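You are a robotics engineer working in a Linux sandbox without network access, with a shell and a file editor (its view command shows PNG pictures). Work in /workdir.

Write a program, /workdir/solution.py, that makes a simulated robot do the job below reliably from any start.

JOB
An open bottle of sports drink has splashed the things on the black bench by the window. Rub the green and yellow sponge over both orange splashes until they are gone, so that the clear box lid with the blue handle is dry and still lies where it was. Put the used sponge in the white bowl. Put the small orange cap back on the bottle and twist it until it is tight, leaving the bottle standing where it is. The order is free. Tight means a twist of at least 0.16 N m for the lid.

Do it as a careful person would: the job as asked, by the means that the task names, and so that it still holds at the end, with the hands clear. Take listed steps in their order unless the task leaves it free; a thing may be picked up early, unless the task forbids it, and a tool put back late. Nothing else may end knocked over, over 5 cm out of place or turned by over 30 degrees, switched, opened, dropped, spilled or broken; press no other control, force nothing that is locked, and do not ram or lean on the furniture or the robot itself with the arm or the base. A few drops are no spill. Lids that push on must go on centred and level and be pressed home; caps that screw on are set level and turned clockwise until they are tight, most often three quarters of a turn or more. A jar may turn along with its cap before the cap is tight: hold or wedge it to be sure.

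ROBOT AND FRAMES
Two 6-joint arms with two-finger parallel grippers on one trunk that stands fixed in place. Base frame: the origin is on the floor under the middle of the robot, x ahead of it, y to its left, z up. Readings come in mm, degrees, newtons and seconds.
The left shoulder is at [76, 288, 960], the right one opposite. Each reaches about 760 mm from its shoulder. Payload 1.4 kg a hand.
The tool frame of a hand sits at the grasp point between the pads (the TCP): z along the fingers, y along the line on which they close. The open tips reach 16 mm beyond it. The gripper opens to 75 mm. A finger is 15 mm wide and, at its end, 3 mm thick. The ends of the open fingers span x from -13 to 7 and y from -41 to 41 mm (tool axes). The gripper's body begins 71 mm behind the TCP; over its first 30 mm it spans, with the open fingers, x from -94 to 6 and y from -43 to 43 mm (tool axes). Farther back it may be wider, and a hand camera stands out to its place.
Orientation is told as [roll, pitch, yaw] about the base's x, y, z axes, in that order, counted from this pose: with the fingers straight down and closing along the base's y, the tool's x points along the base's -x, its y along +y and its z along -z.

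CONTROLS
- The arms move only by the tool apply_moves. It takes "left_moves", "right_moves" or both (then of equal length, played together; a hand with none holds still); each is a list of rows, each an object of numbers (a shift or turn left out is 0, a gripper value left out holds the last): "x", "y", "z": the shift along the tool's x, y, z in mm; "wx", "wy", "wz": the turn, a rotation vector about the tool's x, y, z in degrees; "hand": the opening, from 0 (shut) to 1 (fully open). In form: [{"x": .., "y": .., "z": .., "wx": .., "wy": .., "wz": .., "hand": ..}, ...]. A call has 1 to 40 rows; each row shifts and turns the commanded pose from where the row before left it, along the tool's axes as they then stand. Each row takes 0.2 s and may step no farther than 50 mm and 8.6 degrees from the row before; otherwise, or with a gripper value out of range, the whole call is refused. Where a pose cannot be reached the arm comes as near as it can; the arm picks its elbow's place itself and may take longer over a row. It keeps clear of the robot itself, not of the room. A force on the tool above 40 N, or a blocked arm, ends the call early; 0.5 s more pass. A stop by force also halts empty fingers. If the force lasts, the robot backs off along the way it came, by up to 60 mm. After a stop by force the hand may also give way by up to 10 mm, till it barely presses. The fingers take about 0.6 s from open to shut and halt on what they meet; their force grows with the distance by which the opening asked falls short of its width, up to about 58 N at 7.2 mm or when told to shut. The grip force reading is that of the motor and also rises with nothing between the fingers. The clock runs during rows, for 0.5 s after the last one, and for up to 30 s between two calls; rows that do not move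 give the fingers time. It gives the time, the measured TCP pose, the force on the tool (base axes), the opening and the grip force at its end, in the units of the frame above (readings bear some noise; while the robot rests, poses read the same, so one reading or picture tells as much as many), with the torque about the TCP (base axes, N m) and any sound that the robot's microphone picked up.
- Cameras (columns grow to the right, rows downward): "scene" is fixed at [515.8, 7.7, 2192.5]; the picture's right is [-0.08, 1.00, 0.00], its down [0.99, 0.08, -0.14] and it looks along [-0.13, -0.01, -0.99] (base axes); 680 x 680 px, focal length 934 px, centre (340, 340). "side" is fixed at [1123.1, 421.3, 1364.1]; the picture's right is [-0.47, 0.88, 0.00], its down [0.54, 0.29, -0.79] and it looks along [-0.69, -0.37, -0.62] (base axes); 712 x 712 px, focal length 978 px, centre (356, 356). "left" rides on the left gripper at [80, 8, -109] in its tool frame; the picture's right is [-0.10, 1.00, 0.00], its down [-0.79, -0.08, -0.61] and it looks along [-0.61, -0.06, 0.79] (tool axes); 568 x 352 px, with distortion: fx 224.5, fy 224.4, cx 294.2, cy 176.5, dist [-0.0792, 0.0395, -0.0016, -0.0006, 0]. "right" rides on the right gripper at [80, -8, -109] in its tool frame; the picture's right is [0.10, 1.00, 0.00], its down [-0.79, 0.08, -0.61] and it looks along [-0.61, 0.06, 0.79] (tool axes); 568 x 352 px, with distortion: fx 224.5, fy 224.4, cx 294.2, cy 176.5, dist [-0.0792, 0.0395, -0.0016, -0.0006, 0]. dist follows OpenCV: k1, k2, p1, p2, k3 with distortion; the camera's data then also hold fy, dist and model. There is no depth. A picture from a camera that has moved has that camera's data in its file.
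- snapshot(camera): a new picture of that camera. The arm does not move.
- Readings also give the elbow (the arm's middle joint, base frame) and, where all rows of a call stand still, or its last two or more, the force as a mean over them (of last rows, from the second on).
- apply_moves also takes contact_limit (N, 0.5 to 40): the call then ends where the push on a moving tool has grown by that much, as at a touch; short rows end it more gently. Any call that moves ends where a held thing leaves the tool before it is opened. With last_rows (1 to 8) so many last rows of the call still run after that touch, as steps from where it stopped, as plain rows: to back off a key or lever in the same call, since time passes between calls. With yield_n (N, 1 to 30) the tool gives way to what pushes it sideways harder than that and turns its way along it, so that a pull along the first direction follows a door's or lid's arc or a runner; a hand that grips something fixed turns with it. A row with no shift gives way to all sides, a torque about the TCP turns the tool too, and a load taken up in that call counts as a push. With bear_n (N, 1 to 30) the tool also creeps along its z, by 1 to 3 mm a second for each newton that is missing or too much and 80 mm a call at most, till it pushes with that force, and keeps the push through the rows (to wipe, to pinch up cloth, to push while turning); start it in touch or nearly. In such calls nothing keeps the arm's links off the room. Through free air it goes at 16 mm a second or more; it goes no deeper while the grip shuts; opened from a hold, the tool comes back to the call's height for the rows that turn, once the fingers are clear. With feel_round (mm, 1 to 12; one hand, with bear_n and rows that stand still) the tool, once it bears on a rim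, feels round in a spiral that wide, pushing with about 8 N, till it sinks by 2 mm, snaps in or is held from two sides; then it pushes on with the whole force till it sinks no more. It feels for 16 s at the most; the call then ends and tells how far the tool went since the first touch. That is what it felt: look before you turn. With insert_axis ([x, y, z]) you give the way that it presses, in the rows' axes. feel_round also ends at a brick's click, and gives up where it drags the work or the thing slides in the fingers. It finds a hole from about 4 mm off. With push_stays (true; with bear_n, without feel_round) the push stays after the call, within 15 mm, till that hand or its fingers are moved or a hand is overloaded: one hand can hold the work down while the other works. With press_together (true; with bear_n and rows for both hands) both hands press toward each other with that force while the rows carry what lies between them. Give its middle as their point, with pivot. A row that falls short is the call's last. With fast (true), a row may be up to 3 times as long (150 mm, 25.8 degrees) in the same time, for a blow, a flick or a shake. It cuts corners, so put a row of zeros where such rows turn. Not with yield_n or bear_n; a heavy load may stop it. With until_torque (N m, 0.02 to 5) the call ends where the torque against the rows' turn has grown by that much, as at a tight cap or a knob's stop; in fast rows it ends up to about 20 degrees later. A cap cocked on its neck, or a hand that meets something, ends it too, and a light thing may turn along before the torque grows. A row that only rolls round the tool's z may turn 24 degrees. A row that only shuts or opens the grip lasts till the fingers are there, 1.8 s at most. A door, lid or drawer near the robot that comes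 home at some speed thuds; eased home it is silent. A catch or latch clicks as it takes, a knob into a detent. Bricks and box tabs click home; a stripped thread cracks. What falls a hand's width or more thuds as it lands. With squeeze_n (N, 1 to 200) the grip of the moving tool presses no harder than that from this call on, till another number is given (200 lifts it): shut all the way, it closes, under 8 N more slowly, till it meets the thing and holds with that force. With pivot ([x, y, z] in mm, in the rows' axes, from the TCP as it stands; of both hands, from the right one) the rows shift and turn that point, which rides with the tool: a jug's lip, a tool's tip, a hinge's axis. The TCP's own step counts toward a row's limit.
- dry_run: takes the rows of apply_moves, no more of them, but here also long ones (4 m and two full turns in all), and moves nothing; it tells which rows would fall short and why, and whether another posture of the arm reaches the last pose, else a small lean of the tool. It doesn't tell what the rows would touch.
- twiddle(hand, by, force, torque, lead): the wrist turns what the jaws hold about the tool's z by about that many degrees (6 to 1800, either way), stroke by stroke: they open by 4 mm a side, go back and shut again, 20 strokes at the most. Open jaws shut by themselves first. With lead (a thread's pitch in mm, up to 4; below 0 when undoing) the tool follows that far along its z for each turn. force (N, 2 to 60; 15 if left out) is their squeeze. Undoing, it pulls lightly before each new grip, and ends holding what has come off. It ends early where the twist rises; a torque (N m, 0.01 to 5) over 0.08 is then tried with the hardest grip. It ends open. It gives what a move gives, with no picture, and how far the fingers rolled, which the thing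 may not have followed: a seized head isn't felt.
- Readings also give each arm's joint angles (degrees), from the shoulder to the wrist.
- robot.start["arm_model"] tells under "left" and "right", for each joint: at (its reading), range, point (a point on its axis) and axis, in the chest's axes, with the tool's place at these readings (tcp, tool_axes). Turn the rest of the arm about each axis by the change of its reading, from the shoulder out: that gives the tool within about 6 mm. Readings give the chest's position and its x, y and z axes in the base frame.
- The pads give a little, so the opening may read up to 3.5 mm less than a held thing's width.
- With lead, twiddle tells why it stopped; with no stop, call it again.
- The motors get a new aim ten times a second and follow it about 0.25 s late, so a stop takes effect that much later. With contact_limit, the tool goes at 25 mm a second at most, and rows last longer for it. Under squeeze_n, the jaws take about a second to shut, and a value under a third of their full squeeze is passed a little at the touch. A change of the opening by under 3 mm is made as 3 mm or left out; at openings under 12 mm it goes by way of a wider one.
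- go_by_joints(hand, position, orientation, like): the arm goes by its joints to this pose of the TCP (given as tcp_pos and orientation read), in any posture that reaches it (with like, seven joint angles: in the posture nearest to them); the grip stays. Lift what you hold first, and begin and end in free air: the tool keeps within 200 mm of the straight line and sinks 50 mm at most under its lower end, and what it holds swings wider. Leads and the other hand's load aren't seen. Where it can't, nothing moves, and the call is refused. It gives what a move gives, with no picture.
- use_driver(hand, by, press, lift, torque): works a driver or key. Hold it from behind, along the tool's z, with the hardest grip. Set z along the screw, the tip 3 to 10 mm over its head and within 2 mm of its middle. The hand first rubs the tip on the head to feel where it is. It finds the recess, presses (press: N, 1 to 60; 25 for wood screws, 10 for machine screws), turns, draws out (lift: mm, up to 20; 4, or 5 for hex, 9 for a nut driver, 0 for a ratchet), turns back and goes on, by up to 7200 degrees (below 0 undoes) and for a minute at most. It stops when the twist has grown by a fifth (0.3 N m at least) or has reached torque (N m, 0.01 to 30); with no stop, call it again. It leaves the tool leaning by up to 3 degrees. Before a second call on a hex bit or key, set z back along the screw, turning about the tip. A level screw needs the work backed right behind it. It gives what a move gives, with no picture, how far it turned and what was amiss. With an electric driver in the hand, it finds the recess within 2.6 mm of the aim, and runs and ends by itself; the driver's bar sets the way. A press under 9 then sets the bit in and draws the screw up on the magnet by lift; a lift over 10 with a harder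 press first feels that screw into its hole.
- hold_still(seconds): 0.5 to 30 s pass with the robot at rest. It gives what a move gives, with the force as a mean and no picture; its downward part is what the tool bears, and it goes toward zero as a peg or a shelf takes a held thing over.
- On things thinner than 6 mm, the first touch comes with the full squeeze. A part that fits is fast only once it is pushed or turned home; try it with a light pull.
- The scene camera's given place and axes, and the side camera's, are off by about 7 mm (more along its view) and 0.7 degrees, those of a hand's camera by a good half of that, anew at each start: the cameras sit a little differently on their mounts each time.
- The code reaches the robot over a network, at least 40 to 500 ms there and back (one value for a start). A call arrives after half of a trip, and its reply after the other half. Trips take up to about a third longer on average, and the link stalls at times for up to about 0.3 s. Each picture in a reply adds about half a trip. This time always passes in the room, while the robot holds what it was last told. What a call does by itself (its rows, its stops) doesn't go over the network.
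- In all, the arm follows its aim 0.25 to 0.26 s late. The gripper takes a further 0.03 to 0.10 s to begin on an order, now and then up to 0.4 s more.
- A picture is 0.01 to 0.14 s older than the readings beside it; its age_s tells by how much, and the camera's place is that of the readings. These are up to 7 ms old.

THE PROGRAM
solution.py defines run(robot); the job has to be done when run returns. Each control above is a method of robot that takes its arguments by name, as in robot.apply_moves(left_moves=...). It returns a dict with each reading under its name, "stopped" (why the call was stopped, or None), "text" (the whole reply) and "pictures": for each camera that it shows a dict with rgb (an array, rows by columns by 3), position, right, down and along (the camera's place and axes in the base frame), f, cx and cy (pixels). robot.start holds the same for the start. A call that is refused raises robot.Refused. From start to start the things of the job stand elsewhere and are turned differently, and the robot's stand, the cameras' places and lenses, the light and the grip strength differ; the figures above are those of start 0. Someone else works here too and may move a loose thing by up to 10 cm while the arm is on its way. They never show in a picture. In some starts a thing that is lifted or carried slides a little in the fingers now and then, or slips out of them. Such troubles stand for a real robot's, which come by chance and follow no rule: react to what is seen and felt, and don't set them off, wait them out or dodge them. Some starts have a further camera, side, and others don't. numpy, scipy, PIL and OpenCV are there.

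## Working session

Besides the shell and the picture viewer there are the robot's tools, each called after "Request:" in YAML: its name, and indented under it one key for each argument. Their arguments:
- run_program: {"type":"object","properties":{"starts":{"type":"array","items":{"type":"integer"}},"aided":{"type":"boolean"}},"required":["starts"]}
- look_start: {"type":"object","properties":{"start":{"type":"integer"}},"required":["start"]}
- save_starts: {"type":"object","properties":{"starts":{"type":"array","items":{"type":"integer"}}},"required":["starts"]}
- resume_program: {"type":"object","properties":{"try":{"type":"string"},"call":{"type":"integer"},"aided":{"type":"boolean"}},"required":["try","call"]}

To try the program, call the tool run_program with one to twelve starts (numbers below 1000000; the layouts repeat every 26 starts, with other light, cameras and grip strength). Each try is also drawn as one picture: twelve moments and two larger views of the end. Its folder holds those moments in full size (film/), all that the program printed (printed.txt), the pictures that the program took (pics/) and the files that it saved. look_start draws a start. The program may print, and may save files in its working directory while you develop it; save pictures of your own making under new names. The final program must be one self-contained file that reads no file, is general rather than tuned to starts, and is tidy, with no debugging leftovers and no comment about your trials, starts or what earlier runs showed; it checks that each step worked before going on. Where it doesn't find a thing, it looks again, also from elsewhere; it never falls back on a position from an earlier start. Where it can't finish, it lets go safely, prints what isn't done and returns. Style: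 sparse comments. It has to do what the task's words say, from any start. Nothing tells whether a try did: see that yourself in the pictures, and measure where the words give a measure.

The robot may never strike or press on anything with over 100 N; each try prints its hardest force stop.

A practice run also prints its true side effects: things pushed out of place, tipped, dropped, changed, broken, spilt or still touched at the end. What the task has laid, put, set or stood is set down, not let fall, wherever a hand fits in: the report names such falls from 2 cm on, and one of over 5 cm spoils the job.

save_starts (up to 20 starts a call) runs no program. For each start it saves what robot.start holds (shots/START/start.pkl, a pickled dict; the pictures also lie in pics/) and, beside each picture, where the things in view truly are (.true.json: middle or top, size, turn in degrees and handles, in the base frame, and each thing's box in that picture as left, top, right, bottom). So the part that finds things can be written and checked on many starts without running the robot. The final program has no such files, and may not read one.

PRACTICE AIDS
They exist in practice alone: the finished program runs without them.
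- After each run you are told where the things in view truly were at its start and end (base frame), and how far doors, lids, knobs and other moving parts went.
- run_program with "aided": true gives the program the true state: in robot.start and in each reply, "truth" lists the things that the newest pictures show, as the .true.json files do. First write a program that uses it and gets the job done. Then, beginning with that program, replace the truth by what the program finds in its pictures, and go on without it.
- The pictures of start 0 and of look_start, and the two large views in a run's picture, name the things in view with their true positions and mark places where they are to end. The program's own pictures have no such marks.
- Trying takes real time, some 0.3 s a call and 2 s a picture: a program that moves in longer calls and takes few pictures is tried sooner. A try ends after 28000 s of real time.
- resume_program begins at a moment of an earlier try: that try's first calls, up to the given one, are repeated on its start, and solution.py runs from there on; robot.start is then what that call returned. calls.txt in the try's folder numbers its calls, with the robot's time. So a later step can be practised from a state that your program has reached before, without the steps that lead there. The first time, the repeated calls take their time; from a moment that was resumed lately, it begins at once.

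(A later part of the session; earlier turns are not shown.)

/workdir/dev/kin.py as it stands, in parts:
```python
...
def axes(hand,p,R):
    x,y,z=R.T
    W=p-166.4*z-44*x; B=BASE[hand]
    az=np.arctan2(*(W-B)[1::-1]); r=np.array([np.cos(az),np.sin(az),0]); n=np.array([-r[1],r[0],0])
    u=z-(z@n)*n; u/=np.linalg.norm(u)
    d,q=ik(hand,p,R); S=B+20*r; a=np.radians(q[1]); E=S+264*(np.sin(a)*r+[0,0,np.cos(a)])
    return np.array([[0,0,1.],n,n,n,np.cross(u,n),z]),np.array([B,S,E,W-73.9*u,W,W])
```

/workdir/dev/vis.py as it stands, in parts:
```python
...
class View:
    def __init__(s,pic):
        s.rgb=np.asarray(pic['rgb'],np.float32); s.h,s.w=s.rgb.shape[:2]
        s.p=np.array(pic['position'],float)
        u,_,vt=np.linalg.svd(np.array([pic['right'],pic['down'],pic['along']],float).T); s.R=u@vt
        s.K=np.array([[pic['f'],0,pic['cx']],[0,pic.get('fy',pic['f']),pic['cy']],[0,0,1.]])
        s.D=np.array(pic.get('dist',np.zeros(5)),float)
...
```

```bash
mkdir -p /workdir/src; cd /workdir/src; cat > a_geo.py <<'E'
import cv2
import numpy as np
from scipy.ndimage import gaussian_filter1d, map_coordinates
from scipy.spatial.transform import Rotation

# Lengths in mm, angles in degrees, forces in N; a pose is a 4x4 matrix in the base frame.
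BENCH = 440.0
UP = np.array([0.0, 0.0, 1.0])
FINGERS_DOWN = np.diag([-1.0, 1.0, -1.0])
ARM_ROOT = {"left": np.array([60.0, 300.0, 960.0]), "right": np.array([60.0, -300.0, 960.0])}
UPPER_ARM, FOREARM, WRIST_LINK, SHOULDER_OFFSET = 264.0, 252.2, 73.9, 20.0
WRIST_IN_TOOL = np.array([-44.0, 0.0, -166.4])
FULL_OPENING = 75.0


def unit(v):
    return v / (np.linalg.norm(v, axis=-1, keepdims=True) + 1e-12)


def wrap(angle, period=360.0):
    return (angle + period / 2) % period - period / 2


def rot(vector):
    return Rotation.from_rotvec(np.asarray(vector, float), degrees=True).as_matrix()


def rotvec(matrix):
    return Rotation.from_matrix(matrix).as_rotvec(degrees=True)


def pose(position=(0, 0, 0), matrix=None):
    T = np.eye(4)
    T[:3, 3] = position
    if matrix is not None:
        T[:3, :3] = matrix
    return T


def inverse(T):
    return pose(-T[:3, :3].T @ T[:3, 3], T[:3, :3].T)


def apply(T, points):
    return np.asarray(points, float) @ T[:3, :3].T + T[:3, 3]


def shifted(T, shift):
    return pose(T[:3, 3] + shift, T[:3, :3])


def nudged(T, twist):
    """T turned about its own origin by twist[:3] and shifted by twist[3:], in base axes."""
    return pose(T[:3, 3] + twist[3:], rot(twist[:3]) @ T[:3, :3])


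def twist_between(A, B):
    return np.r_[rotvec(B[:3, :3] @ A[:3, :3].T), B[:3, 3] - A[:3, 3]]


def heading(T):
    return np.degrees(np.arctan2(T[1, 0], T[0, 0]))


def lean(yaw, tilt):
    """Tool axes with the fingers leaning by tilt from straight down toward the bearing yaw."""
    return rot([0, 0, yaw]) @ rot([0, -tilt, 0]) @ FINGERS_DOWN


class Posture:
    """The arm's joints for a tool pose."""

    def __init__(self, hand, T):
        x, _, z = T[:3, :3].T
        root, wrist = ARM_ROOT[hand], apply(T, WRIST_IN_TOOL)
        out = unit((wrist - root) * [1, 1, 0])
        side = np.array([-out[1], out[0], 0.0])
        link = unit(z - (z @ side) * side)
        shoulder, knuckle = root + SHOULDER_OFFSET * out, wrist - WRIST_LINK * link
        span = knuckle - shoulder
        self.stretch = np.linalg.norm(span)
        cosine = (self.stretch ** 2 - UPPER_ARM ** 2 - FOREARM ** 2) / (2 * UPPER_ARM * FOREARM)
        bend = np.arccos(np.clip(cosine, -1, 1))
        rise = np.arctan2(span[2], span @ out) + np.arctan2(
            FOREARM * np.sin(bend), UPPER_ARM + FOREARM * np.cos(bend))
        elbow = shoulder + UPPER_ARM * (np.cos(rise) * out + np.sin(rise) * UP)
        swing = np.cross(side, link)
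        pitch = np.arctan2(link @ out, link[2]) % (2 * np.pi)
        self.joints = np.degrees([
            np.arctan2(out[1], out[0]), np.pi / 2 - rise, bend, pitch - np.pi / 2 + rise - bend,
            np.arcsin(z @ side), np.arctan2(x @ np.cross(z, swing), x @ swing)]) + [0, 0, 13.7, -13.7, 0, 0]
        self.axes = np.array([UP, side, side, side, -swing, z])
        self.points = np.array([root, shoulder, elbow, knuckle, wrist, wrist])
        self.tcp = T[:3, 3]

    def jacobian(self):
        return np.vstack([self.axes.T, np.radians(np.cross(self.axes, self.tcp - self.points)).T])

    def reachable(self, stretch=508.0, roll=110.0):
        q = np.abs(self.joints)
        return self.stretch < stretch and q[2] < 165 and q[3] < 82 and q[4] < 75 and q[5] < roll


E
cat > b_vis.py <<'E'
def circle(radius, z, n=48):
    a = (np.arange(n) + 0.5) * 2 * np.pi / n
    return np.c_[radius * np.cos(a), radius * np.sin(a), np.full(n, float(z))]


def turned(*profile):
    return np.vstack([circle(radius, z) for radius, z in profile])


def slab(length, width, corner, *heights):
    c = turned(*[(corner, z) for z in heights])
    return c + np.sign(c) * [length / 2 - corner, width / 2 - corner, 0]


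def finger_end(side, opening):
    corners = np.array([[4.3, 0, 15.8], [4.3, 2.6, 15.8], [-8, 0, 15.8], [-8, 2.6, 15.8],
                        [4.6, 0, 2], [4.6, 6.0, 2], [-12, 0, 2], [-12, 6.0, 2]])
    return (corners + [0, opening / 2, 0]) * [1, side, 1]


def finger_hull(side, opening):
    corners = np.array([[6, 0, -71], [6, 28, -71], [-80, 0, -71], [-80, 28, -71]])
    return np.vstack([finger_end(side, opening), (corners + [0, opening / 2, 0]) * [1, side, 1]])


CAP_HEIGHT, CAP_RADIUS = 13.0, 15.8
RING_HEIGHT, BOTTLE_HEIGHT, BOTTLE_RADIUS = 196.0, 213.0, 32.0
SPONGE_SIZE = np.array([90.0, 60.0, 32.0])
BOWL_RADIUS, BOWL_HEIGHT = 84.0, 46.0
LID_HEIGHT = 13.0

# For each thing: the convex parts whose outlines show, as (colour, points, samples).
PARTS = {
    "bowl": [("white", turned((BOWL_RADIUS, BOWL_HEIGHT), (76, 30), (66, 15), (46, 0)), 60)],
    "sponge": [("green", slab(90, 60, 6, 26, 32), 48)],
    "cap": [("orange", turned((CAP_RADIUS, 0), (CAP_RADIUS, 11.8), (CAP_RADIUS - 1.2, CAP_HEIGHT)), 40)],
    "bottle": [("orange", turned((16, RING_HEIGHT - 1.5), (16, RING_HEIGHT + 1.5)), 40)],
    "lid": [("blue", slab(55, 110, 1, 15, 21) + [3, 0, 0], 40), ("grey", slab(212, 336, 34, 0, 10), 60)],
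}
TURNS = {"sponge": np.arange(0, 180, 10), "lid": np.arange(0, 360, 10)}


def stencil(name, x, y):
    """How the thing looks from above: (height, colour, picture)."""
    r = np.hypot(x, y)
    if name == "bowl":
        return BOWL_HEIGHT, "white", r < BOWL_RADIUS
    if name == "sponge":
        return SPONGE_SIZE[2], "green", (abs(x) < 45) & (abs(y) < 30)
    if name == "cap":
        return CAP_HEIGHT / 2, "orange", r < CAP_RADIUS
    if name == "bottle":
        return RING_HEIGHT, "orange", np.exp(-((r - 14.8) / 2.2) ** 2)
    return 20.0, "blue", (abs(x - 3) < 27.5) & (abs(y) < 55) & ((x > 16) | (abs(y) > 41))


STENCIL_SIZE = {"bowl": (100, 4.0), "sponge": (66, 3.0), "cap": (27, 1.5), "bottle": (23, 1.0), "lid": (72, 3.0)}


class View:
    """A picture; T is the camera's pose, and for a hand camera `reading` is the tool's as read."""

    def __init__(self, name, picture, reading=None, opening=None):
        self.name, self.reading, self.opening = name, reading, opening
        self.rgb = np.asarray(picture["rgb"], np.float32)
        self.size = np.array(self.rgb.shape[1::-1])
        u, _, vt = np.linalg.svd(np.array([picture["right"], picture["down"], picture["along"]], float).T)
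        self.given = self.T = pose(picture["position"], u @ vt)
        self.f = float(picture["f"])
        self.K = np.array([[self.f, 0, picture["cx"] - 0.5], [0, picture.get("fy", self.f), picture["cy"] - 0.5],
                           [0, 0, 1]])
        self.dist = np.array(picture.get("dist", np.zeros(5)), float)
        self.clear = np.ones(self.rgb.shape[:2], np.uint8)
        r, g, b = cv2.GaussianBlur(self.rgb, (0, 0), 0.6).transpose(2, 0, 1)
        self.colour = {"white": np.minimum(np.minimum(r, g), b), "green": np.minimum(g - r, g - b), "blue": b - r,
                       "orange": r - g, "grey": (r + g + b) / 3, "dark": -r}

    def project(self, points):
        C = apply(inverse(self.T), points)
        depth = np.maximum(C[..., 2], 1e-3)
        x, y = C[..., 0] / depth, C[..., 1] / depth
        r = np.minimum(x * x + y * y, 6.0)
        k1, k2, p1, p2, k3 = self.dist
        gain = 1 + r * (k1 + r * (k2 + r * k3))
        xy = np.stack([x * gain + 2 * p1 * x * y + p2 * (r + 2 * x * x),
                       y * gain + p1 * (r + 2 * y * y) + 2 * p2 * x * y], -1)
        return np.clip(xy * np.diag(self.K)[:2] + self.K[:2, 2], -1e4, 1e4)

    def rays(self, pixels):
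        """Directions in the camera's own axes."""
        xy = cv2.undistortPointsIter(np.asarray(pixels, float).reshape(-1, 1, 2), self.K, self.dist, None, None,
                                     (3, 30, 1e-6)).reshape(-1, 2)
        return unit(np.c_[xy, np.ones(len(xy))])

    def sees(self, points):
        uv = self.project(points)
        return map_coordinates(self.clear, [uv[..., 1], uv[..., 0]], order=0) > 0

    def hide(self, points, margin=3):
        """Mark the pixels behind a convex body as blocked."""
        rim = self.outline(points, 60)[0]
        if len(rim):
            blocked = np.zeros_like(self.clear)
            cv2.fillPoly(blocked, [np.round(self.project(rim)).astype(np.int32)], 1)
            self.clear &= 1 - cv2.dilate(blocked, np.ones((2 * margin + 1,) * 2, np.uint8))

    def sample(self, image, points):
        uv = self.project(points).astype(np.float32)
        return cv2.remap(image, uv[..., 0], uv[..., 1], cv2.INTER_LINEAR)

    def outline(self, points, count):
        """Points spread along the silhouette of a convex body, and its outward normals in the picture."""
        C = apply(inverse(self.T), points)
        points, C = points[C[:, 2] > 10], C[C[:, 2] > 10]
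        if len(points) < 4:
            return np.zeros((0, 3)), np.zeros((0, 2))
        xy = (C[:, :2] / C[:, 2:]).astype(np.float32)
        hull = cv2.convexHull(xy, returnPoints=False)[:, 0]
        hull = np.r_[hull, hull[0]]
        length = np.r_[0, np.cumsum(np.linalg.norm(np.diff(xy[hull], axis=0), axis=1))]
        at = (np.arange(count) + 0.5) / count * length[-1]
        k = np.searchsorted(length, at) - 1
        a, b = points[hull[k]], points[hull[k + 1]]
        rim = a + ((at - length[k]) / (length[k + 1] - length[k]))[:, None] * (b - a)
        along = unit(self.project(rim + 0.01 * (b - a)) - self.project(rim))
        return rim, np.c_[along[:, 1], -along[:, 0]]

    def edges(self, colour, rim, normals, reach):
        """For each rim point the steepest fall of the colour near it, as a plane through the camera."""
        uv, steps = self.project(rim), np.arange(-reach - 2, reach + 2.01, 0.25)
        line = uv[:, None] + steps[None, :, None] * normals[:, None]
        where = [line[..., 1], line[..., 0]]
        visible = map_coordinates(self.clear, where, order=0).all(1)
        profile = map_coordinates(self.colour[colour], where, order=1, mode="nearest")
        fall = -4 * gaussian_filter1d(profile, 3, axis=1, order=1, mode="nearest")
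        k, i = np.argmax(fall[:, 8:-8], 1) + 8, np.arange(len(uv))
        a, b, c = fall[i, k - 1], fall[i, k], fall[i, k + 1]
        typical = np.percentile(b[visible], 75) if visible.any() else 0
        found = visible & (b > max(2.0, 0.3 * typical)) & (b >= a) & (b >= c)
        edge = uv + (steps[k] + 0.125 * (a - c) / np.minimum(a - 2 * b + c, -1e-9))[:, None] * normals
        edge[~found] = self.size / 2
        ray = self.rays(edge)
        plane = unit(np.cross(ray, self.rays(edge + normals[:, ::-1] * [-1, 1]) - ray))
        outward = self.rays(edge + normals) - ray
        return plane / ((plane * outward).sum(1, keepdims=True) + 1e-12), found, visible


class Sight:
    """Edges of one thing in one view: its own points, and the planes in which they were seen."""

    def __init__(self, view, parts, T, reach, keep=None):
        self.view, self.parts, self.keep = view, parts, keep
        points, planes, self.visible, self.total = [np.zeros((0, 3))], [np.zeros((0, 3))], 0, 0
        for colour, body, count in parts:
            rim, normals = view.outline(apply(T, body), count)
            if keep is not None and len(rim):
                wanted = keep(rim)
                rim, normals = rim[wanted], normals[wanted]
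            self.total += len(rim)
            if len(rim):
                plane, found, visible = view.edges(colour, rim, normals, reach)
                points.append(apply(inverse(T), rim[found]))
                planes.append(plane[found])
                self.visible += visible.sum()
        self.points, self.planes = np.vstack(points), np.vstack(planes)

    def misfit(self, T):
        """Pixels by which the outline at T lies outside the edges, and their slope for a twist of T."""
        points = apply(T, self.points)
        ray = points - self.view.T[:3, 3]
        slope = self.planes @ self.view.T[:3, :3].T / np.linalg.norm(ray, axis=1, keepdims=True)
        return (slope * ray).sum(1), np.c_[np.radians(np.cross(points - T[:3, 3], slope)), slope]


def match(view, parts, T, spread, reaches=(6, 4, 2.5, 2, 1.5), keep=None):
    """Fit a thing's pose to its edges; spread is how far each part of the twist may be off."""
    twist, prior = np.zeros(6), np.diag(1 / np.maximum(spread, 1e-3) ** 2)
    for reach in reaches:
        sight = Sight(view, parts, nudged(T, twist), reach, keep)
        for _ in range(4):
            error, slope = sight.misfit(nudged(T, twist))
            weight = 1 / (1 + (error / max(0.5, reach / 3)) ** 2) / 0.7 ** 2
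            twist = twist - np.linalg.solve(slope.T * weight @ slope + prior,
                                            slope.T @ (weight * error) + prior @ twist)
    sight.T = nudged(T, twist)
    sight.good = int((abs(sight.misfit(sight.T)[0]) < 0.9).sum())
    sight.quality = sight.good / max(sight.visible, 0.4 * sight.total, 1)
    return sight


def candidates(view, name, zone, count=3):
    """Places where a thing's stencil matches the picture spread out at the thing's height."""
    half, step = STENCIL_SIZE[name]
    height, colour, _ = stencil(name, 0.0, 0.0)
    x0, x1, y0, y1 = zone
    X, Y = np.meshgrid(np.arange(x0 - half, x1 + half, step), np.arange(y0 - half, y1 + half, step), indexing="ij")
    grid = np.stack([X, Y, np.full_like(X, BENCH + height)], -1)
    tone = view.colour[colour] if colour == "white" else view.colour[colour] / (view.colour["grey"] + 30) * 150
    plan = view.sample(np.maximum(tone, 0) * view.clear, grid)
    offsets = np.arange(-int(half / step), int(half / step) + 1) * step
    x, y = np.meshgrid(offsets, offsets, indexing="ij")
    turns = TURNS.get(name, [0])
    scores = []
    for turn in turns:
        c, s = np.cos(np.radians(turn)), np.sin(np.radians(turn))
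        shape = stencil(name, c * x + s * y, c * y - s * x)[2].astype(np.float32)
        shape -= shape.mean()
        contrast = cv2.matchTemplate(plan, shape, cv2.TM_CCORR) / (shape ** 2).sum()
        likeness = np.maximum(cv2.matchTemplate(plan, shape, cv2.TM_CCOEFF_NORMED), 0)
        scores.append(likeness * np.clip(contrast / 25, 0, 1))
    score, best = np.max(scores, 0), np.argmax(scores, 0)
    found = []
    for _ in range(count):
        i, j = np.unravel_index(np.argmax(score), score.shape)
        if score[i, j] > 0.3:
            place = [X[i, j] - offsets[0], Y[i, j] - offsets[0], BENCH]
            found.append((float(score[i, j]), pose(place, rot([0, 0, turns[best[i, j]]]))))
        cv2.circle(score, (int(j), int(i)), int(half / step), 0, -1)
    return found


E
cat > /workdir/dev/t6.py <<'E'
import pickle,json,sys,time
exec(open('/workdir/src/a_geo.py').read()+open('/workdir/src/b_vis.py').read())
np.set_printoptions(linewidth=200,suppress=True)
def read(r,h): return pose(r[h+'_tcp_pos'],Rotation.from_euler('xyz',r[h+'_orientation'],degrees=True).as_matrix()@FINGERS_DOWN)
LIDS={}
def truth(s):
    th={}
    for ss in (s%26,s%26+26):
      if ss<40:
        for c in('scene','left','right','side'):
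            for t in json.load(open(f'/workdir/shots/{ss}/pics/000_{c}.true.json'))['things']: th[t['name']]=t
    T={k:np.array(th[n]['centre'][:2]) for k,n in dict(bowl='plastic bowl',sponge='sponge',bottle='orange sports drink bottle',cap='lid',lid='box lid').items() if n in th}
    if 'cap' not in T: T['cap']=T['lid']+[60,-530] if 'lid' in T else np.array({18:[530,-200],20:[580,-200]}[s%26])
    T['lid']=T['cap']-[60,-530]
    return T
if __name__=='__main__':
  t0=time.time()
  for s in range(0,40,3):
    d=pickle.load(open(f'/workdir/shots/{s}/start.pkl','rb')); T=truth(s)
    for c in('scene','right','left'):
        v=View(c,d['pictures'][c])
        if c!='scene':
            R=read(d,c)
            for sd in(-1,1): v.hide(apply(R,finger_hull(sd,75)),6)
        out=f'{s} {c:5s}'
        for n in PARTS:
            C=candidates(v,n,(260,700,-480,480),2); out+=f' | {n}'
            for sc,P in C:
                m=match(v,PARTS[n],P,np.array([2,2,8,10,10,10.]))
                out+=' %s%.2f/%.2f'%('' if np.linalg.norm(P[:2,3]-T[n])<45 else 'X',sc,m.quality)
        print(out)
  print(time.time()-t0)
E
cd ../dev; python3 t6.py
```

```text
0 scene | bowl 0.94/1.00 X0.58/0.13 | sponge 0.73/0.42 | cap 0.93/1.00 X0.58/0.47 | bottle 0.81/0.68 X0.39/0.35 | lid 0.94/0.88 X0.59/0.19
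0 right | bowl 0.89/1.00 X0.61/0.22 | sponge 0.90/0.88 | cap 0.89/1.00 X0.45/0.57 | bottle 0.81/1.00 | lid X0.56/0.24 X0.55/0.95
0 left  | bowl 0.92/1.00 X0.57/0.13 | sponge 0.96/1.00 | cap 0.85/0.90 X0.65/0.55 | bottle 0.74/0.65 | lid 0.88/0.88 X0.55/0.23
3 scene | bowl 0.79/0.68 X0.59/0.26 | sponge 0.94/0.96 | cap 0.91/0.88 X0.62/0.20 | bottle 0.78/0.80 X0.45/0.38 | lid X0.58/0.20 0.56/0.25
3 right | bowl X0.90/1.00 X0.59/0.19 | sponge X0.91/0.92 | cap X0.90/1.00 X0.57/0.38 | bottle 0.68/1.00 | lid 0.44/0.14 X0.42/0.27
3 left  | bowl 0.92/1.00 X0.52/0.12 | sponge 0.96/1.00 | cap 0.85/0.97 X0.79/0.81 | bottle 0.65/0.80 X0.41/0.40 | lid 0.87/0.89 X0.46/0.21
6 scene | bowl 0.88/1.00 X0.41/0.18 | sponge 0.95/0.81 | cap 0.91/0.93 X0.58/0.40 | bottle 0.77/0.70 X0.43/0.30 | lid 0.93/0.81 X0.46/0.23
6 right | bowl 0.94/1.00 X0.56/0.16 | sponge 0.94/1.00 | cap 0.94/1.00 X0.62/0.60 | bottle 0.88/1.00 | lid 0.62/0.92 X0.37/0.25
6 left  | bowl 0.91/1.00 X0.55/0.18 | sponge 0.95/0.94 | cap 0.87/0.80 X0.55/0.47 | bottle | lid 0.90/0.82 X0.40/0.15
9 scene | bowl 0.93/1.00 X0.63/0.18 | sponge 0.94/0.77 | cap 0.94/1.00 X0.61/0.35 | bottle 0.83/0.95 X0.38/0.42 | lid 0.65/0.45 X0.47/0.19
9 right | bowl 0.88/1.00 X0.61/0.25 | sponge 0.89/0.98 | cap 0.88/0.68 X0.44/0.40 | bottle X0.30/0.82 | lid X0.58/0.96 X0.39/0.32
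9 left  | bowl 0.88/1.00 X0.49/0.27 | sponge 0.93/0.77 | cap 0.89/0.82 X0.51/0.47 | bottle 0.69/0.93 X0.35/0.62 | lid X0.83/0.87 X0.39/0.13
12 scene | bowl 0.95/1.00 X0.59/0.26 | sponge 0.91/0.65 | cap 0.95/1.00 X0.58/0.40 | bottle 0.71/0.53 X0.43/0.45 | lid 0.93/0.65 X0.49/0.21
12 right | bowl 0.97/1.00 X0.54/0.22 | sponge 0.94/1.00 | cap 0.89/1.00 X0.69/0.68 | bottle 0.79/1.00 | lid X0.79/0.79 X0.50/0.21
12 left  | bowl 0.72/1.00 X0.57/0.32 | sponge 0.93/1.00 | cap 0.85/0.88 X0.71/0.67 | bottle 0.77/0.80 X0.43/0.38 | lid 0.90/0.87 X0.52/0.22
15 scene | bowl 0.93/1.00 X0.52/0.18 | sponge 0.79/0.79 | cap 0.94/1.00 X0.82/0.35 | bottle 0.81/0.90 | lid 0.92/0.62 X0.42/0.21
15 right | bowl 0.96/1.00 X0.51/0.22 | sponge 0.96/1.00 | cap 0.92/1.00 X0.67/0.62 | bottle 0.76/0.95 | lid 0.85/0.85 X0.39/0.15
15 left  | bowl 0.91/1.00 X0.49/0.17 | sponge 0.96/1.00 | cap 0.86/0.97 X0.59/0.50 | bottle 0.78/0.90 X0.35/0.38 | lid 0.89/0.82 X0.48/0.20
18 scene | bowl 0.88/1.00 X0.47/0.04 | sponge 0.94/0.98 | cap 0.91/1.00 X0.52/0.47 | bottle 0.84/0.82 X0.35/0.33 | lid 0.92/0.73 X0.40/0.18
18 right | bowl 0.95/1.00 X0.51/0.13 | sponge 0.95/0.98 | cap 0.92/1.00 X0.54/0.55 | bottle 0.72/1.00 | lid X0.87/0.82 X0.39/0.16
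18 left  | bowl 0.72/1.00 X0.51/0.24 | sponge 0.94/0.98 | cap 0.84/0.90 X0.54/0.50 | bottle 0.72/0.78 X0.34/0.25 | lid 0.89/0.90 X0.40/0.30
21 scene | bowl 0.92/1.00 X0.58/0.15 | sponge 0.92/0.98 | cap 0.91/1.00 X0.56/0.28 | bottle 0.80/0.88 X0.42/0.28 | lid 0.93/0.74 X0.48/0.19
21 right | bowl 0.97/1.00 X0.52/0.20 | sponge 0.95/1.00 | cap 0.93/1.00 X0.69/0.68 | bottle 0.85/1.00 | lid 0.83/0.81 X0.50/0.17
21 left  | bowl 0.93/1.00 X0.52/0.22 | sponge 0.95/0.98 | cap 0.87/0.82 X0.63/0.38 | bottle X0.30/0.30 | lid 0.87/0.82 X0.52/0.25
24 scene | bowl 0.93/1.00 X0.50/0.18 | sponge 0.88/0.90 | cap 0.94/1.00 X0.80/0.57 | bottle 0.79/0.90 X0.35/0.45 | lid 0.94/0.79 X0.49/0.27
24 right | bowl 0.97/1.00 X0.57/0.18 | sponge 0.95/0.98 | cap 0.93/1.00 X0.65/0.57 | bottle 0.69/0.97 | lid 0.73/0.88 X0.49/0.11
24 left  | bowl 0.92/1.00 X0.48/0.24 | sponge 0.96/0.98 | cap 0.85/0.85 X0.58/0.38 | bottle | lid 0.91/0.81 X0.54/0.13
27 scene | bowl 0.91/1.00 X0.51/0.20 | sponge 0.94/0.90 | cap 0.90/0.97 X0.53/0.38 | bottle 0.85/0.82 X0.39/0.38 | lid 0.94/0.65 X0.51/0.22
27 right | bowl 0.94/1.00 X0.57/0.18 | sponge 0.89/1.00 | cap 0.91/1.00 X0.52/0.45 | bottle 0.82/0.82 | lid X0.56/0.17 X0.44/0.14
27 left  | bowl 0.92/1.00 X0.59/0.15 | sponge 0.95/0.94 | cap 0.84/0.82 X0.51/0.45 | bottle X0.47/0.35 | lid 0.89/0.84 X0.57/0.23
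30 scene | bowl 0.81/0.77 X0.55/0.13 | sponge 0.94/0.81 | cap 0.93/0.88 X0.58/0.42 | bottle 0.80/0.93 X0.47/0.40 | lid 0.82/0.76 X0.51/0.19
30 right | bowl 0.91/1.00 X0.53/0.15 | sponge 0.91/0.92 | cap 0.66/0.53 X0.56/0.45 | bottle 0.60/0.80 | lid 0.79/0.78 X0.36/0.29
30 left  | bowl 0.88/1.00 X0.49/0.15 | sponge 0.95/0.81 | cap 0.85/0.85 X0.61/0.35 | bottle 0.73/0.93 X0.35/0.30 | lid 0.89/0.84 X0.40/0.19
33 scene | bowl 0.94/1.00 X0.51/0.24 | sponge 0.94/0.73 | cap 0.94/1.00 X0.68/0.25 | bottle 0.79/0.93 X0.44/0.33 | lid 0.88/0.80 X0.43/0.18
33 right | bowl 0.88/1.00 X0.53/0.15 | sponge X0.86/0.96 | cap 0.91/1.00 X0.42/0.45 | bottle 0.79/1.00 | lid X0.65/0.77 X0.50/0.16
33 left  | bowl 0.94/1.00 X0.55/0.17 | sponge 0.95/1.00 | cap 0.89/0.80 X0.55/0.40 | bottle 0.80/0.88 | lid 0.85/0.86 X0.55/0.17
36 scene | bowl 0.91/1.00 X0.54/0.20 | sponge 0.93/1.00 | cap 0.93/0.97 X0.49/0.35 | bottle 0.70/0.65 X0.41/0.33 | lid 0.59/0.20 X0.48/0.20
36 right | bowl 0.91/1.00 X0.52/0.18 | sponge 0.92/1.00 | cap 0.89/1.00 X0.50/0.50 | bottle 0.63/1.00 | lid X0.83/0.89 X0.48/0.20
36 left  | bowl 0.84/1.00 X0.48/0.23 | sponge 0.94/1.00 | cap 0.82/0.78 X0.61/0.53 | bottle 0.68/0.75 X0.39/0.33 | lid 0.90/0.88 X0.52/0.21
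39 scene | bowl 0.92/1.00 X0.46/0.13 | sponge 0.94/0.92 | cap 0.92/0.82 X0.55/0.40 | bottle 0.84/0.78 X0.42/0.15 | lid 0.93/0.82 X0.48/0.18
39 right | bowl 0.95/1.00 X0.52/0.15 | sponge 0.96/0.96 | cap 0.89/1.00 X0.61/0.65 | bottle 0.75/0.97 | lid 0.85/0.86 X0.51/0.22
39 left  | bowl 0.76/0.67 X0.50/0.28 | sponge 0.91/0.98 | cap 0.76/1.00 X0.56/0.42 | bottle | lid 0.86/0.88 X0.39/0.26
8.855683326721191
```

```bash
cd /workdir/src; cat > c_map.py <<'E'
class Unknown:
    """Some numbers to be estimated, with the spread that they are expected to have about zero."""

    def __init__(self, spread):
        self.spread = np.array(spread, float)
        self.value = np.zeros(len(self.spread))


class Place(Unknown):
    """Where a thing stands for as long as nobody moves it."""

    def __init__(self, T):
        super().__init__([0.01, 0.01, 30, 100, 100, 0.4])
        self.first = pose([T[0, 3], T[1, 3], BENCH], rot([0, 0, heading(T)]))

    @property
    def T(self):
        return nudged(self.first, self.value)


class Survey:
    """Bundle adjustment of the things' places, the joints' zero errors and the cameras' mounts."""

    def __init__(self):
        self.joints = {hand: Unknown([1.0, 1.5, 2.5, 3.5, 2.0, 3.0, 0.7, 0.7, 0.7]) for hand in ARM_ROOT}
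        self.mounts = {hand: Unknown([0.3, 0.3, 0.3, 3.5, 3.0, 4.0]) for hand in ARM_ROOT}
        self.mounts["scene"] = Unknown([0.5, 0.5, 0.5, 5, 5, 10])
        self.places, self.sights, self.views = {}, [], []

    @staticmethod
    def error_slope(hand, reading):
        """How the tool's true pose follows the joints' zero errors and their sag under the arm's weight."""
        posture = Posture(hand, reading)
        J = posture.jacobian()
        out = np.cross(posture.axes[1], UP)
        overhang = (apply(reading, [-44, 0, -110]) - posture.points[1:4]) @ out
        return np.c_[J, J[:, 1:4] * (overhang - [400, 200, 0]) / 200]

    def true_pose(self, hand, reading):
        return nudged(reading, self.error_slope(hand, reading) @ self.joints[hand].value)

    def add_view(self, view):
        if view.reading is None:
            view.slack = Unknown([0.01] * 6)
        else:
            view.slack = Unknown([0.15, 0.15, 0.15, 0.8, 0.8, 0.8])
            view.slope = self.error_slope(view.name, view.reading)
        self.views.append(view)
        self.aim(view)

    def aim(self, view):
        mount = self.mounts[view.name].value
        view.T = view.given @ pose(mount[3:], rot(mount[:3]))
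        if view.reading is not None:
            view.tool = nudged(view.reading, view.slope @ self.joints[view.name].value + view.slack.value)
            view.T = view.tool @ inverse(view.reading) @ view.T

    def add_sight(self, sight, place):
        """place None stands for the fingers of the view's own hand."""
        sight.place, sight.blur = place, Unknown([0.3])
        self.sights.append(sight)

    def terms(self, sight):
        """A sight's misfit in pixels and its slope for each unknown."""
        view = sight.view
        T = view.tool if sight.place is None else sight.place.T
        error, slope = sight.misfit(T)

        def about(point):
            return np.c_[slope[:, :3] + np.radians(np.cross(T[:3, 3] - point, slope[:, 3:])), slope[:, 3:]]

        camera_axes = np.kron(np.eye(2), view.T[:3, :3])
        slopes = [(self.mounts[view.name], -about(view.T[:3, 3]) @ camera_axes),
                  (sight.blur, np.ones((len(error), 1)))]
        if sight.place is not None:
            slopes.append((sight.place, slope))
            if view.reading is not None:
                by_tool = -about(view.tool[:3, 3])
                slopes += [(view.slack, by_tool), (self.joints[view.name], by_tool @ view.slope)]
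        return error + sight.blur.value, slopes

    def solve(self, tolerances=(3, 1.5, 0.7, 0.7)):
        for tolerance in tolerances:
            terms = [self.terms(sight) for sight in self.sights]
            unknowns = list(dict.fromkeys(unknown for _, slopes in terms for unknown, _ in slopes))
            if not unknowns:
                return
            ends = np.cumsum([len(unknown.value) for unknown in unknowns])
            index = {unknown: np.arange(end - len(unknown.value), end) for unknown, end in zip(unknowns, ends)}
            prior = 1 / np.concatenate([unknown.spread for unknown in unknowns]) ** 2
            normal, pull = np.diag(prior), prior * np.concatenate([unknown.value for unknown in unknowns])
            for error, slopes in terms:
                at = np.concatenate([index[unknown] for unknown, _ in slopes])
                slope = np.hstack([part for _, part in slopes])
                weight = 1 / (1 + (error / tolerance) ** 2) / 0.8 ** 2
                normal[np.ix_(at, at)] += slope.T * weight @ slope
                pull[at] += slope.T @ (weight * error)
            step = np.linalg.solve(normal, pull)
            for unknown in unknowns:
                unknown.value = unknown.value - step[index[unknown]]
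            for view in self.views:
                self.aim(view)


E
cat > /workdir/dev/t7.py <<'E'
from t6 import *
exec(open('/workdir/src/c_map.py').read())
def tips(S,v):
    parts=[('dark',finger_end(sd,v.opening),40) for sd in(-1,1)]
    keep=lambda rim:(lambda P:(P[:,2]>4)&(P[:,0]>-6))(apply(inverse(v.tool),rim))
    return match(v,parts,v.tool,np.array([.01,.01,.01,4,4,4]),reaches=(8,6,4,2.5,2,1.5),keep=keep)
def load(s,use=None,sag=True):
    L=pickle.load(open(f'/workdir/runs/004_start{s}/log.pkl','rb')); S=Survey(); k=0; M={'left':[],'right':[]}
    if not sag:
        for u in S.joints.values(): u.spread[6:]=1e-3
    for tag,r in L:
        if tag[0]=='go': last=r
        if tag[0]=='snap':
            h=tag[1]; k+=1
            if h=='scene': v=View(h,r['pictures'][h])
            else:
                v=View(h,r['pictures'][h],read(last,h),last[h+'_opening']); m=inverse(v.reading)@v.given; M[h].append(np.r_[m[:3,3],rotvec(m[:3,:3])])
            v.k=k-1
            if use is not None and v.k not in use: continue
            S.add_view(v)
            if h!='scene' and abs(last[h+'_orientation'][1]+25)<1.5:
                if v.opening>10:
                    m=tips(S,v); S.add_sight(m,None); S.solve()
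                continue
            if h!='scene':
                for sd in(-1,1): v.hide(apply(v.tool,finger_hull(sd,v.opening)),3)
            for n in PARTS:
                for sc,P in candidates(v,n,(260,700,-480,480),1):
                    m=match(v,PARTS[n],P,np.array([2,2,8,10,10,10.]))
                    if sc*m.quality>.6 and (n not in S.places or np.linalg.norm(S.places[n].T[:2,3]-P[:2,3])<70):
                        if n not in S.places: S.places[n]=Place(m.T)
                        pl=S.places[n]; per={'sponge':180,'lid':360}.get(n)
                        d=heading(m.T)-heading(pl.T); 
                        if per: d-=wrap(d,per)
                        m.points=m.points@rot([0,0,d]).T; m.name=n
                        S.add_sight(m,pl)
            S.solve()
    return S,M
if __name__=='__main__':
  for s in (24,19,16,7):
    t0=time.time(); S,M=load(s); T=truth(s)
    print(s,'t',round(time.time()-t0,1),'mount sd',np.round(np.std(M['right'],0),2),np.round(np.mean(M['right'],0),2))
    for h in('right','left'): print('  ',h,np.round(S.joints[h].value,1),np.round(S.mounts[h].value,1),'slack rms',np.round(np.sqrt(np.mean([v.slack.value**2 for v in S.views if v.name==h and any(x.view is v and x.place for x in S.sights)],0)),2))
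    print('  ',{n:np.round(np.r_[p.T[:2,3]-T[n],p.value[5]],1).tolist() for n,p in S.places.items()},round(heading(S.places['lid'].T),1))
    print('  ',{n:(len(X),round(np.median(np.abs(np.concatenate([S.terms(x)[0] for x in X]))),2),round(np.mean([x.blur.value for x in X]),2)) for n in list(PARTS)+[None] for X in [[x for x in S.sights if getattr(x,'name',None)==n]] if X})
E
cd ../dev; python3 t7.py 2>&1 | sed 's/np.float64//g'
```

```text
24 t 5.9 mount sd [0.45 0.63 0.4  0.08 0.05 0.07] [  79.36   -7.14 -108.38  -30.53  -27.79   81.1 ]
   right [ 2.2 -2.7  7.  -6.9 -1.3 -0.5  0.6 -0.5  0.5] [-0.4  0.1  0.3  3.3  1.6 -7.1] slack rms [0.22 0.44 0.23 3.2  1.61 1.39]
   left [ 0.8 -0.2  1.9  0.7 -0.6 -1.6  0.5 -0.1  0.8] [-0.5 -0.3  0.1 -1.1 -3.3 -0.4] slack rms [0.13 0.09 0.13 0.54 0.99 0.84]
   {'bowl': [-14.5, 5.3, -0.6], 'sponge': [-17.7, 4.5, 0.2], 'cap': [-14.4, 8.9, 0.7], 'bottle': [-9.5, 8.6, -0.3], 'lid': [-19.3, 2.4, -0.1]} 0.7
   {'bowl': (15, (0.14), (-0.0)), 'sponge': (22, (0.21), (0.43)), 'cap': (18, (0.15), (-0.18)), 'bottle': (5, (0.25), (0.05)), 'lid': (13, (0.22), (-0.36)), None: (8, (0.18), (-0.16))}
19 t 5.9 mount sd [0.54 0.75 0.76 0.19 0.08 0.05] [  81.07   -8.71 -108.59  -30.48  -27.75   81.04]
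   right [ 1.8 -2.5  6.7 -6.2 -0.9  1.   0.5 -0.7  1.7] [-0.6 -0.5 -0.1  2.8 -0.5  0.1] slack rms [0.35 0.6  0.21 4.83 2.21 1.22]
   left [ 0.3 -0.1  1.9  1.1 -0.6  1.4  0.5 -0.2  0.6] [-0.2  0.   0.1 -1.9 -2.9 -0.2] slack rms [0.09 0.11 0.14 0.51 0.84 0.7 ]
   {'bowl': [-17.9, 5.1, -0.2], 'sponge': [-21.5, 4.3, 0.3], 'cap': [-19.2, 9.7, -0.1], 'bottle': [-13.3, 9.2, -0.0], 'lid': [-22.0, 2.7, -0.5]} 0.6
   {'bowl': (14, (0.16), (0.0)), 'sponge': (22, (0.22), (0.42)), 'cap': (22, (0.14), (-0.17)), 'bottle': (6, (0.25), (0.01)), 'lid': (9, (0.22), (-0.53)), None: (8, (0.2), (-0.14))}
16 t 5.6 mount sd [0.34 0.44 0.63 0.11 0.06 0.05] [  80.86   -7.7  -109.09  -30.56  -27.83   81.11]
   right [-0.   2.3 -4.   5.  -1.7 -1.5  1.8  2.   2.3] [ 0.1  0.2  0.3 -1.  -2.2  9.6] slack rms [0.45 0.69 0.13 4.64 3.34 2.34]
   left [-0.4  0.   0.6  0.5 -0.5 -0.7 -0.6 -0.3  0.5] [-0.5  0.2  0.2  1.1 -3.6  1. ] slack rms [0.17 0.11 0.12 0.72 0.74 0.96]
   {'bowl': [-6.0, -3.8, 0.0], 'sponge': [-8.9, -5.0, 0.7], 'cap': [-4.6, -2.4, 0.1], 'bottle': [1.1, -4.2, 0.6], 'lid': [-11.8, -4.9, -0.5]} 0.9
   {'bowl': (17, (0.15), (0.42)), 'sponge': (18, (0.26), (0.77)), 'cap': (16, (0.18), (-0.13)), 'bottle': (6, (0.32), (0.1)), 'lid': (11, (0.21), (-0.42)), None: (8, (0.18), (-0.06))}
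7 t 5.7 mount sd [0.66 0.77 0.61 0.14 0.07 0.05] [  79.28   -7.66 -108.4   -30.46  -27.71   81.13]
   right [ 1.5 -0.3  1.7  1.1 -3.6 -2.   0.2  0.   1.2] [-0.2 -0.1  0.1 -0.1  3.1 -4. ] slack rms [0.16 0.12 0.1  0.74 1.   0.89]
   left [-1.1 -0.4  2.1 -0.7 -0.9  4.3  0.3 -0.1  0.8] [ 0.2  0.3  0.3  3.  -0.4 -4.8] slack rms [0.17 0.08 0.14 0.8  0.98 0.99]
   {'bowl': [-17.8, -3.9, -1.0], 'sponge': [-17.0, -5.0, 0.9], 'cap': [-19.4, -2.9, -0.5], 'bottle': [-16.2, -2.2, 0.7], 'lid': [-14.9, -7.2, -0.4]} -0.5
   {'bowl': (18, (0.13), (0.2)), 'sponge': (15, (0.21), (0.69)), 'cap': (17, (0.15), (-0.14)), 'bottle': (10, (0.38), (0.07)), 'lid': (6, (0.25), (-0.47)), None: (8, (0.23), (-0.13))}
```

```bash
cd /workdir/dev; cat > t8.py <<'E'
from t7 import *
S,M=load(19)
for v in S.views:
    X=[x for x in S.sights if x.view is v and x.place]
    if X and v.reading is not None: print(v.k,v.name,np.round(v.reading[:3,3]),np.round(Posture(v.name,v.reading).joints),np.round(v.slack.value,1),[(x.name[:3],len(x.points),round(float(np.median(abs(S.terms(x)[0]))),1)) for x in X])
E
python3 t8.py
```

```text
5 right [ 400. -151.  803.] [21. 40. 93. 47. -0. 21.] [-0.   0.1 -0.  -0.6  0.1  0.6] [('bow', 47, 0.1), ('spo', 48, 0.3), ('cap', 40, 0.1), ('bot', 37, 0.2), ('lid', 70, 0.2)]
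6 right [ 398. -152.  796.] [ 27.  40.  93.  47.  -0. -32.] [ 0.   0.2 -0.1 -0.7  0.6  0.4] [('bow', 60, 0.2), ('spo', 48, 0.2), ('cap', 40, 0.1)]
7 right [ 400. -151.  798.] [ 30.  36. 101.  44.  -0. -70.] [ 0.1  0.  -0.1 -0.   0.8  0.5] [('bow', 60, 0.2), ('cap', 31, 0.1)]
8 right [ 398. -149.  796.] [ 18.  36. 100.  45.  -0.  67.] [ 0.2  0.1  0.1 -0.1  0.6  0.2] [('cap', 40, 0.1), ('bot', 30, 0.1)]
9 right [ 401. -151.  802.] [19. 59. 63. 76.  6. 18.] [ 0.1  0.4 -0.3 -4.3 -1.1  0.8] [('bow', 57, 0.1), ('spo', 44, 0.3), ('cap', 40, 0.1), ('bot', 35, 0.3), ('lid', 78, 0.3)]
10 right [ 400. -150.  798.] [ 25.  27. 115.  20.  -8.  23.] [ 0.2 -0.3 -0.   1.4  0.7  0.3] [('spo', 48, 0.2), ('cap', 40, 0.1)]
11 right [ 421. -248.  702.] [ 7. 52. 97. 31. -0.  7.] [ 0.1  0.   0.  -0.1  0.5 -0.6] [('bow', 45, 0.1), ('spo', 48, 0.2), ('cap', 40, 0.1)]
12 right [ 418. -251.  697.] [  8.  44. 114.  11.   9. -41.] [-0.2 -0.4 -0.3  2.7  0.1 -1.5] [('bow', 55, 0.4), ('cap', 40, 0.2)]
13 right [ 421. -248.  703.] [  3.  50. 103.  28.   0.  52.] [ 0.1  0.   0.1  1.1  1.5 -0.9] [('cap', 40, 0.2), ('bot', 36, 0.5)]
14 right [381. -60. 704.] [36. 58. 83. 38.  0.  6.] [ 0.1 -0.1  0.   0.7  1.4  0.5] [('bow', 57, 0.1), ('spo', 32, 0.2), ('cap', 40, 0.1)]
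15 right [458. -12. 693.] [33. 91. 18. 72.  0. 28.] [ 0.7 -2.1  0.3 14.7  4.7  3.3] [('spo', 48, 2.8), ('cap', 39, 0.5)]
16 right [457.  15. 560.] [38. 93. 45. 29. -5. 24.] [-1.   0.5 -0.6 -9.1 -6.4 -1.4] [('spo', 41, 0.3), ('cap', 40, 0.3)]
17 right [428.  31. 552.] [ 42.  91.  51.  25.   5. -21.] [-0.1  0.1  0.  -0.6 -0.9 -1.6] [('spo', 43, 0.2)]
18 right [430. -14. 741.] [35. 70. 50. 61.  0. 30.] [-0.2  0.6  0.2 -4.5 -1.1  0.5] [('bow', 36, 0.2), ('spo', 48, 0.2), ('cap', 37, 0.2), ('lid', 83, 0.3)]
19 right [ 342. -352.  848.] [ -8.  20. 113.  48.  -1. -13.] [ 0.3  0.4  0.2 -0.5 -0.9  1.2] [('bow', 60, 0.2), ('spo', 48, 0.2), ('cap', 40, 0.2), ('bot', 40, 0.2)]
25 left [399. 151. 802.] [-21.  39.  93.  47.   0. -21.] [ 0.1 -0.1  0.1  0.1 -0.1  0.4] [('bow', 60, 0.2), ('spo', 48, 0.2), ('cap', 35, 0.1), ('lid', 89, 0.2)]
26 left [399. 152. 797.] [-27.  40.  93.  47.  -0.  32.] [ 0.   0.2  0.1 -0.5 -0.8 -0.7] [('bow', 49, 0.2), ('spo', 48, 0.2), ('cap', 38, 0.2)]
27 left [398. 150. 796.] [-18.  36. 100.  44.   0. -67.] [-0.   0.1 -0.2 -0.9 -0.5 -0.6] [('spo', 48, 0.2), ('lid', 82, 0.2)]
28 left [402. 152. 802.] [-19.  59.  63.  76.  -6. -18.] [ 0.1 -0.2  0.3  0.5  0.2 -0.7] [('bow', 55, 0.2), ('spo', 48, 0.1), ('cap', 33, 0.1)]
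29 left [424. 216. 603.] [-12.  70.  88.  22.  -0. -12.] [-0.1 -0.1 -0.1 -0.5  0.3  1.2] [('spo', 35, 0.2), ('cap', 40, 0.1), ('lid', 72, 0.2)]
30 left [415. 221. 595.] [-13.  65. 107.  -1. -11.  46.] [ 0.2  0.  -0.   0.  -0.5 -0.3] [('spo', 48, 0.2), ('cap', 40, 0.1)]
31 left [417. 219. 598.] [-13.  64. 106.   3.  13. -62.] [-0.1  0.1  0.2 -0.1  0.2 -0.6] [('spo', 37, 0.3), ('lid', 73, 0.2)]
32 left [453. 100. 554.] [-28.  78.  86.  -2.   9. -27.] [ 0.  -0.  -0.1  0.9  2.1  0.6] [('spo', 48, 0.2), ('cap', 40, 0.1)]
33 left [444. 101. 543.] [-25.  78.  96. -21. -12.  22.] [-0.   0.  -0.1  0.4 -1.  -0.3] [('spo', 47, 0.2)]
34 left [328. 328. 845.] [  5.  17. 117.  47.  -0.   6.] [-0.1 -0.2 -0.1  0.2 -0.5  1. ] [('bow', 56, 0.2), ('spo', 40, 0.2), ('cap', 37, 0.2), ('lid', 88, 0.1)]
```

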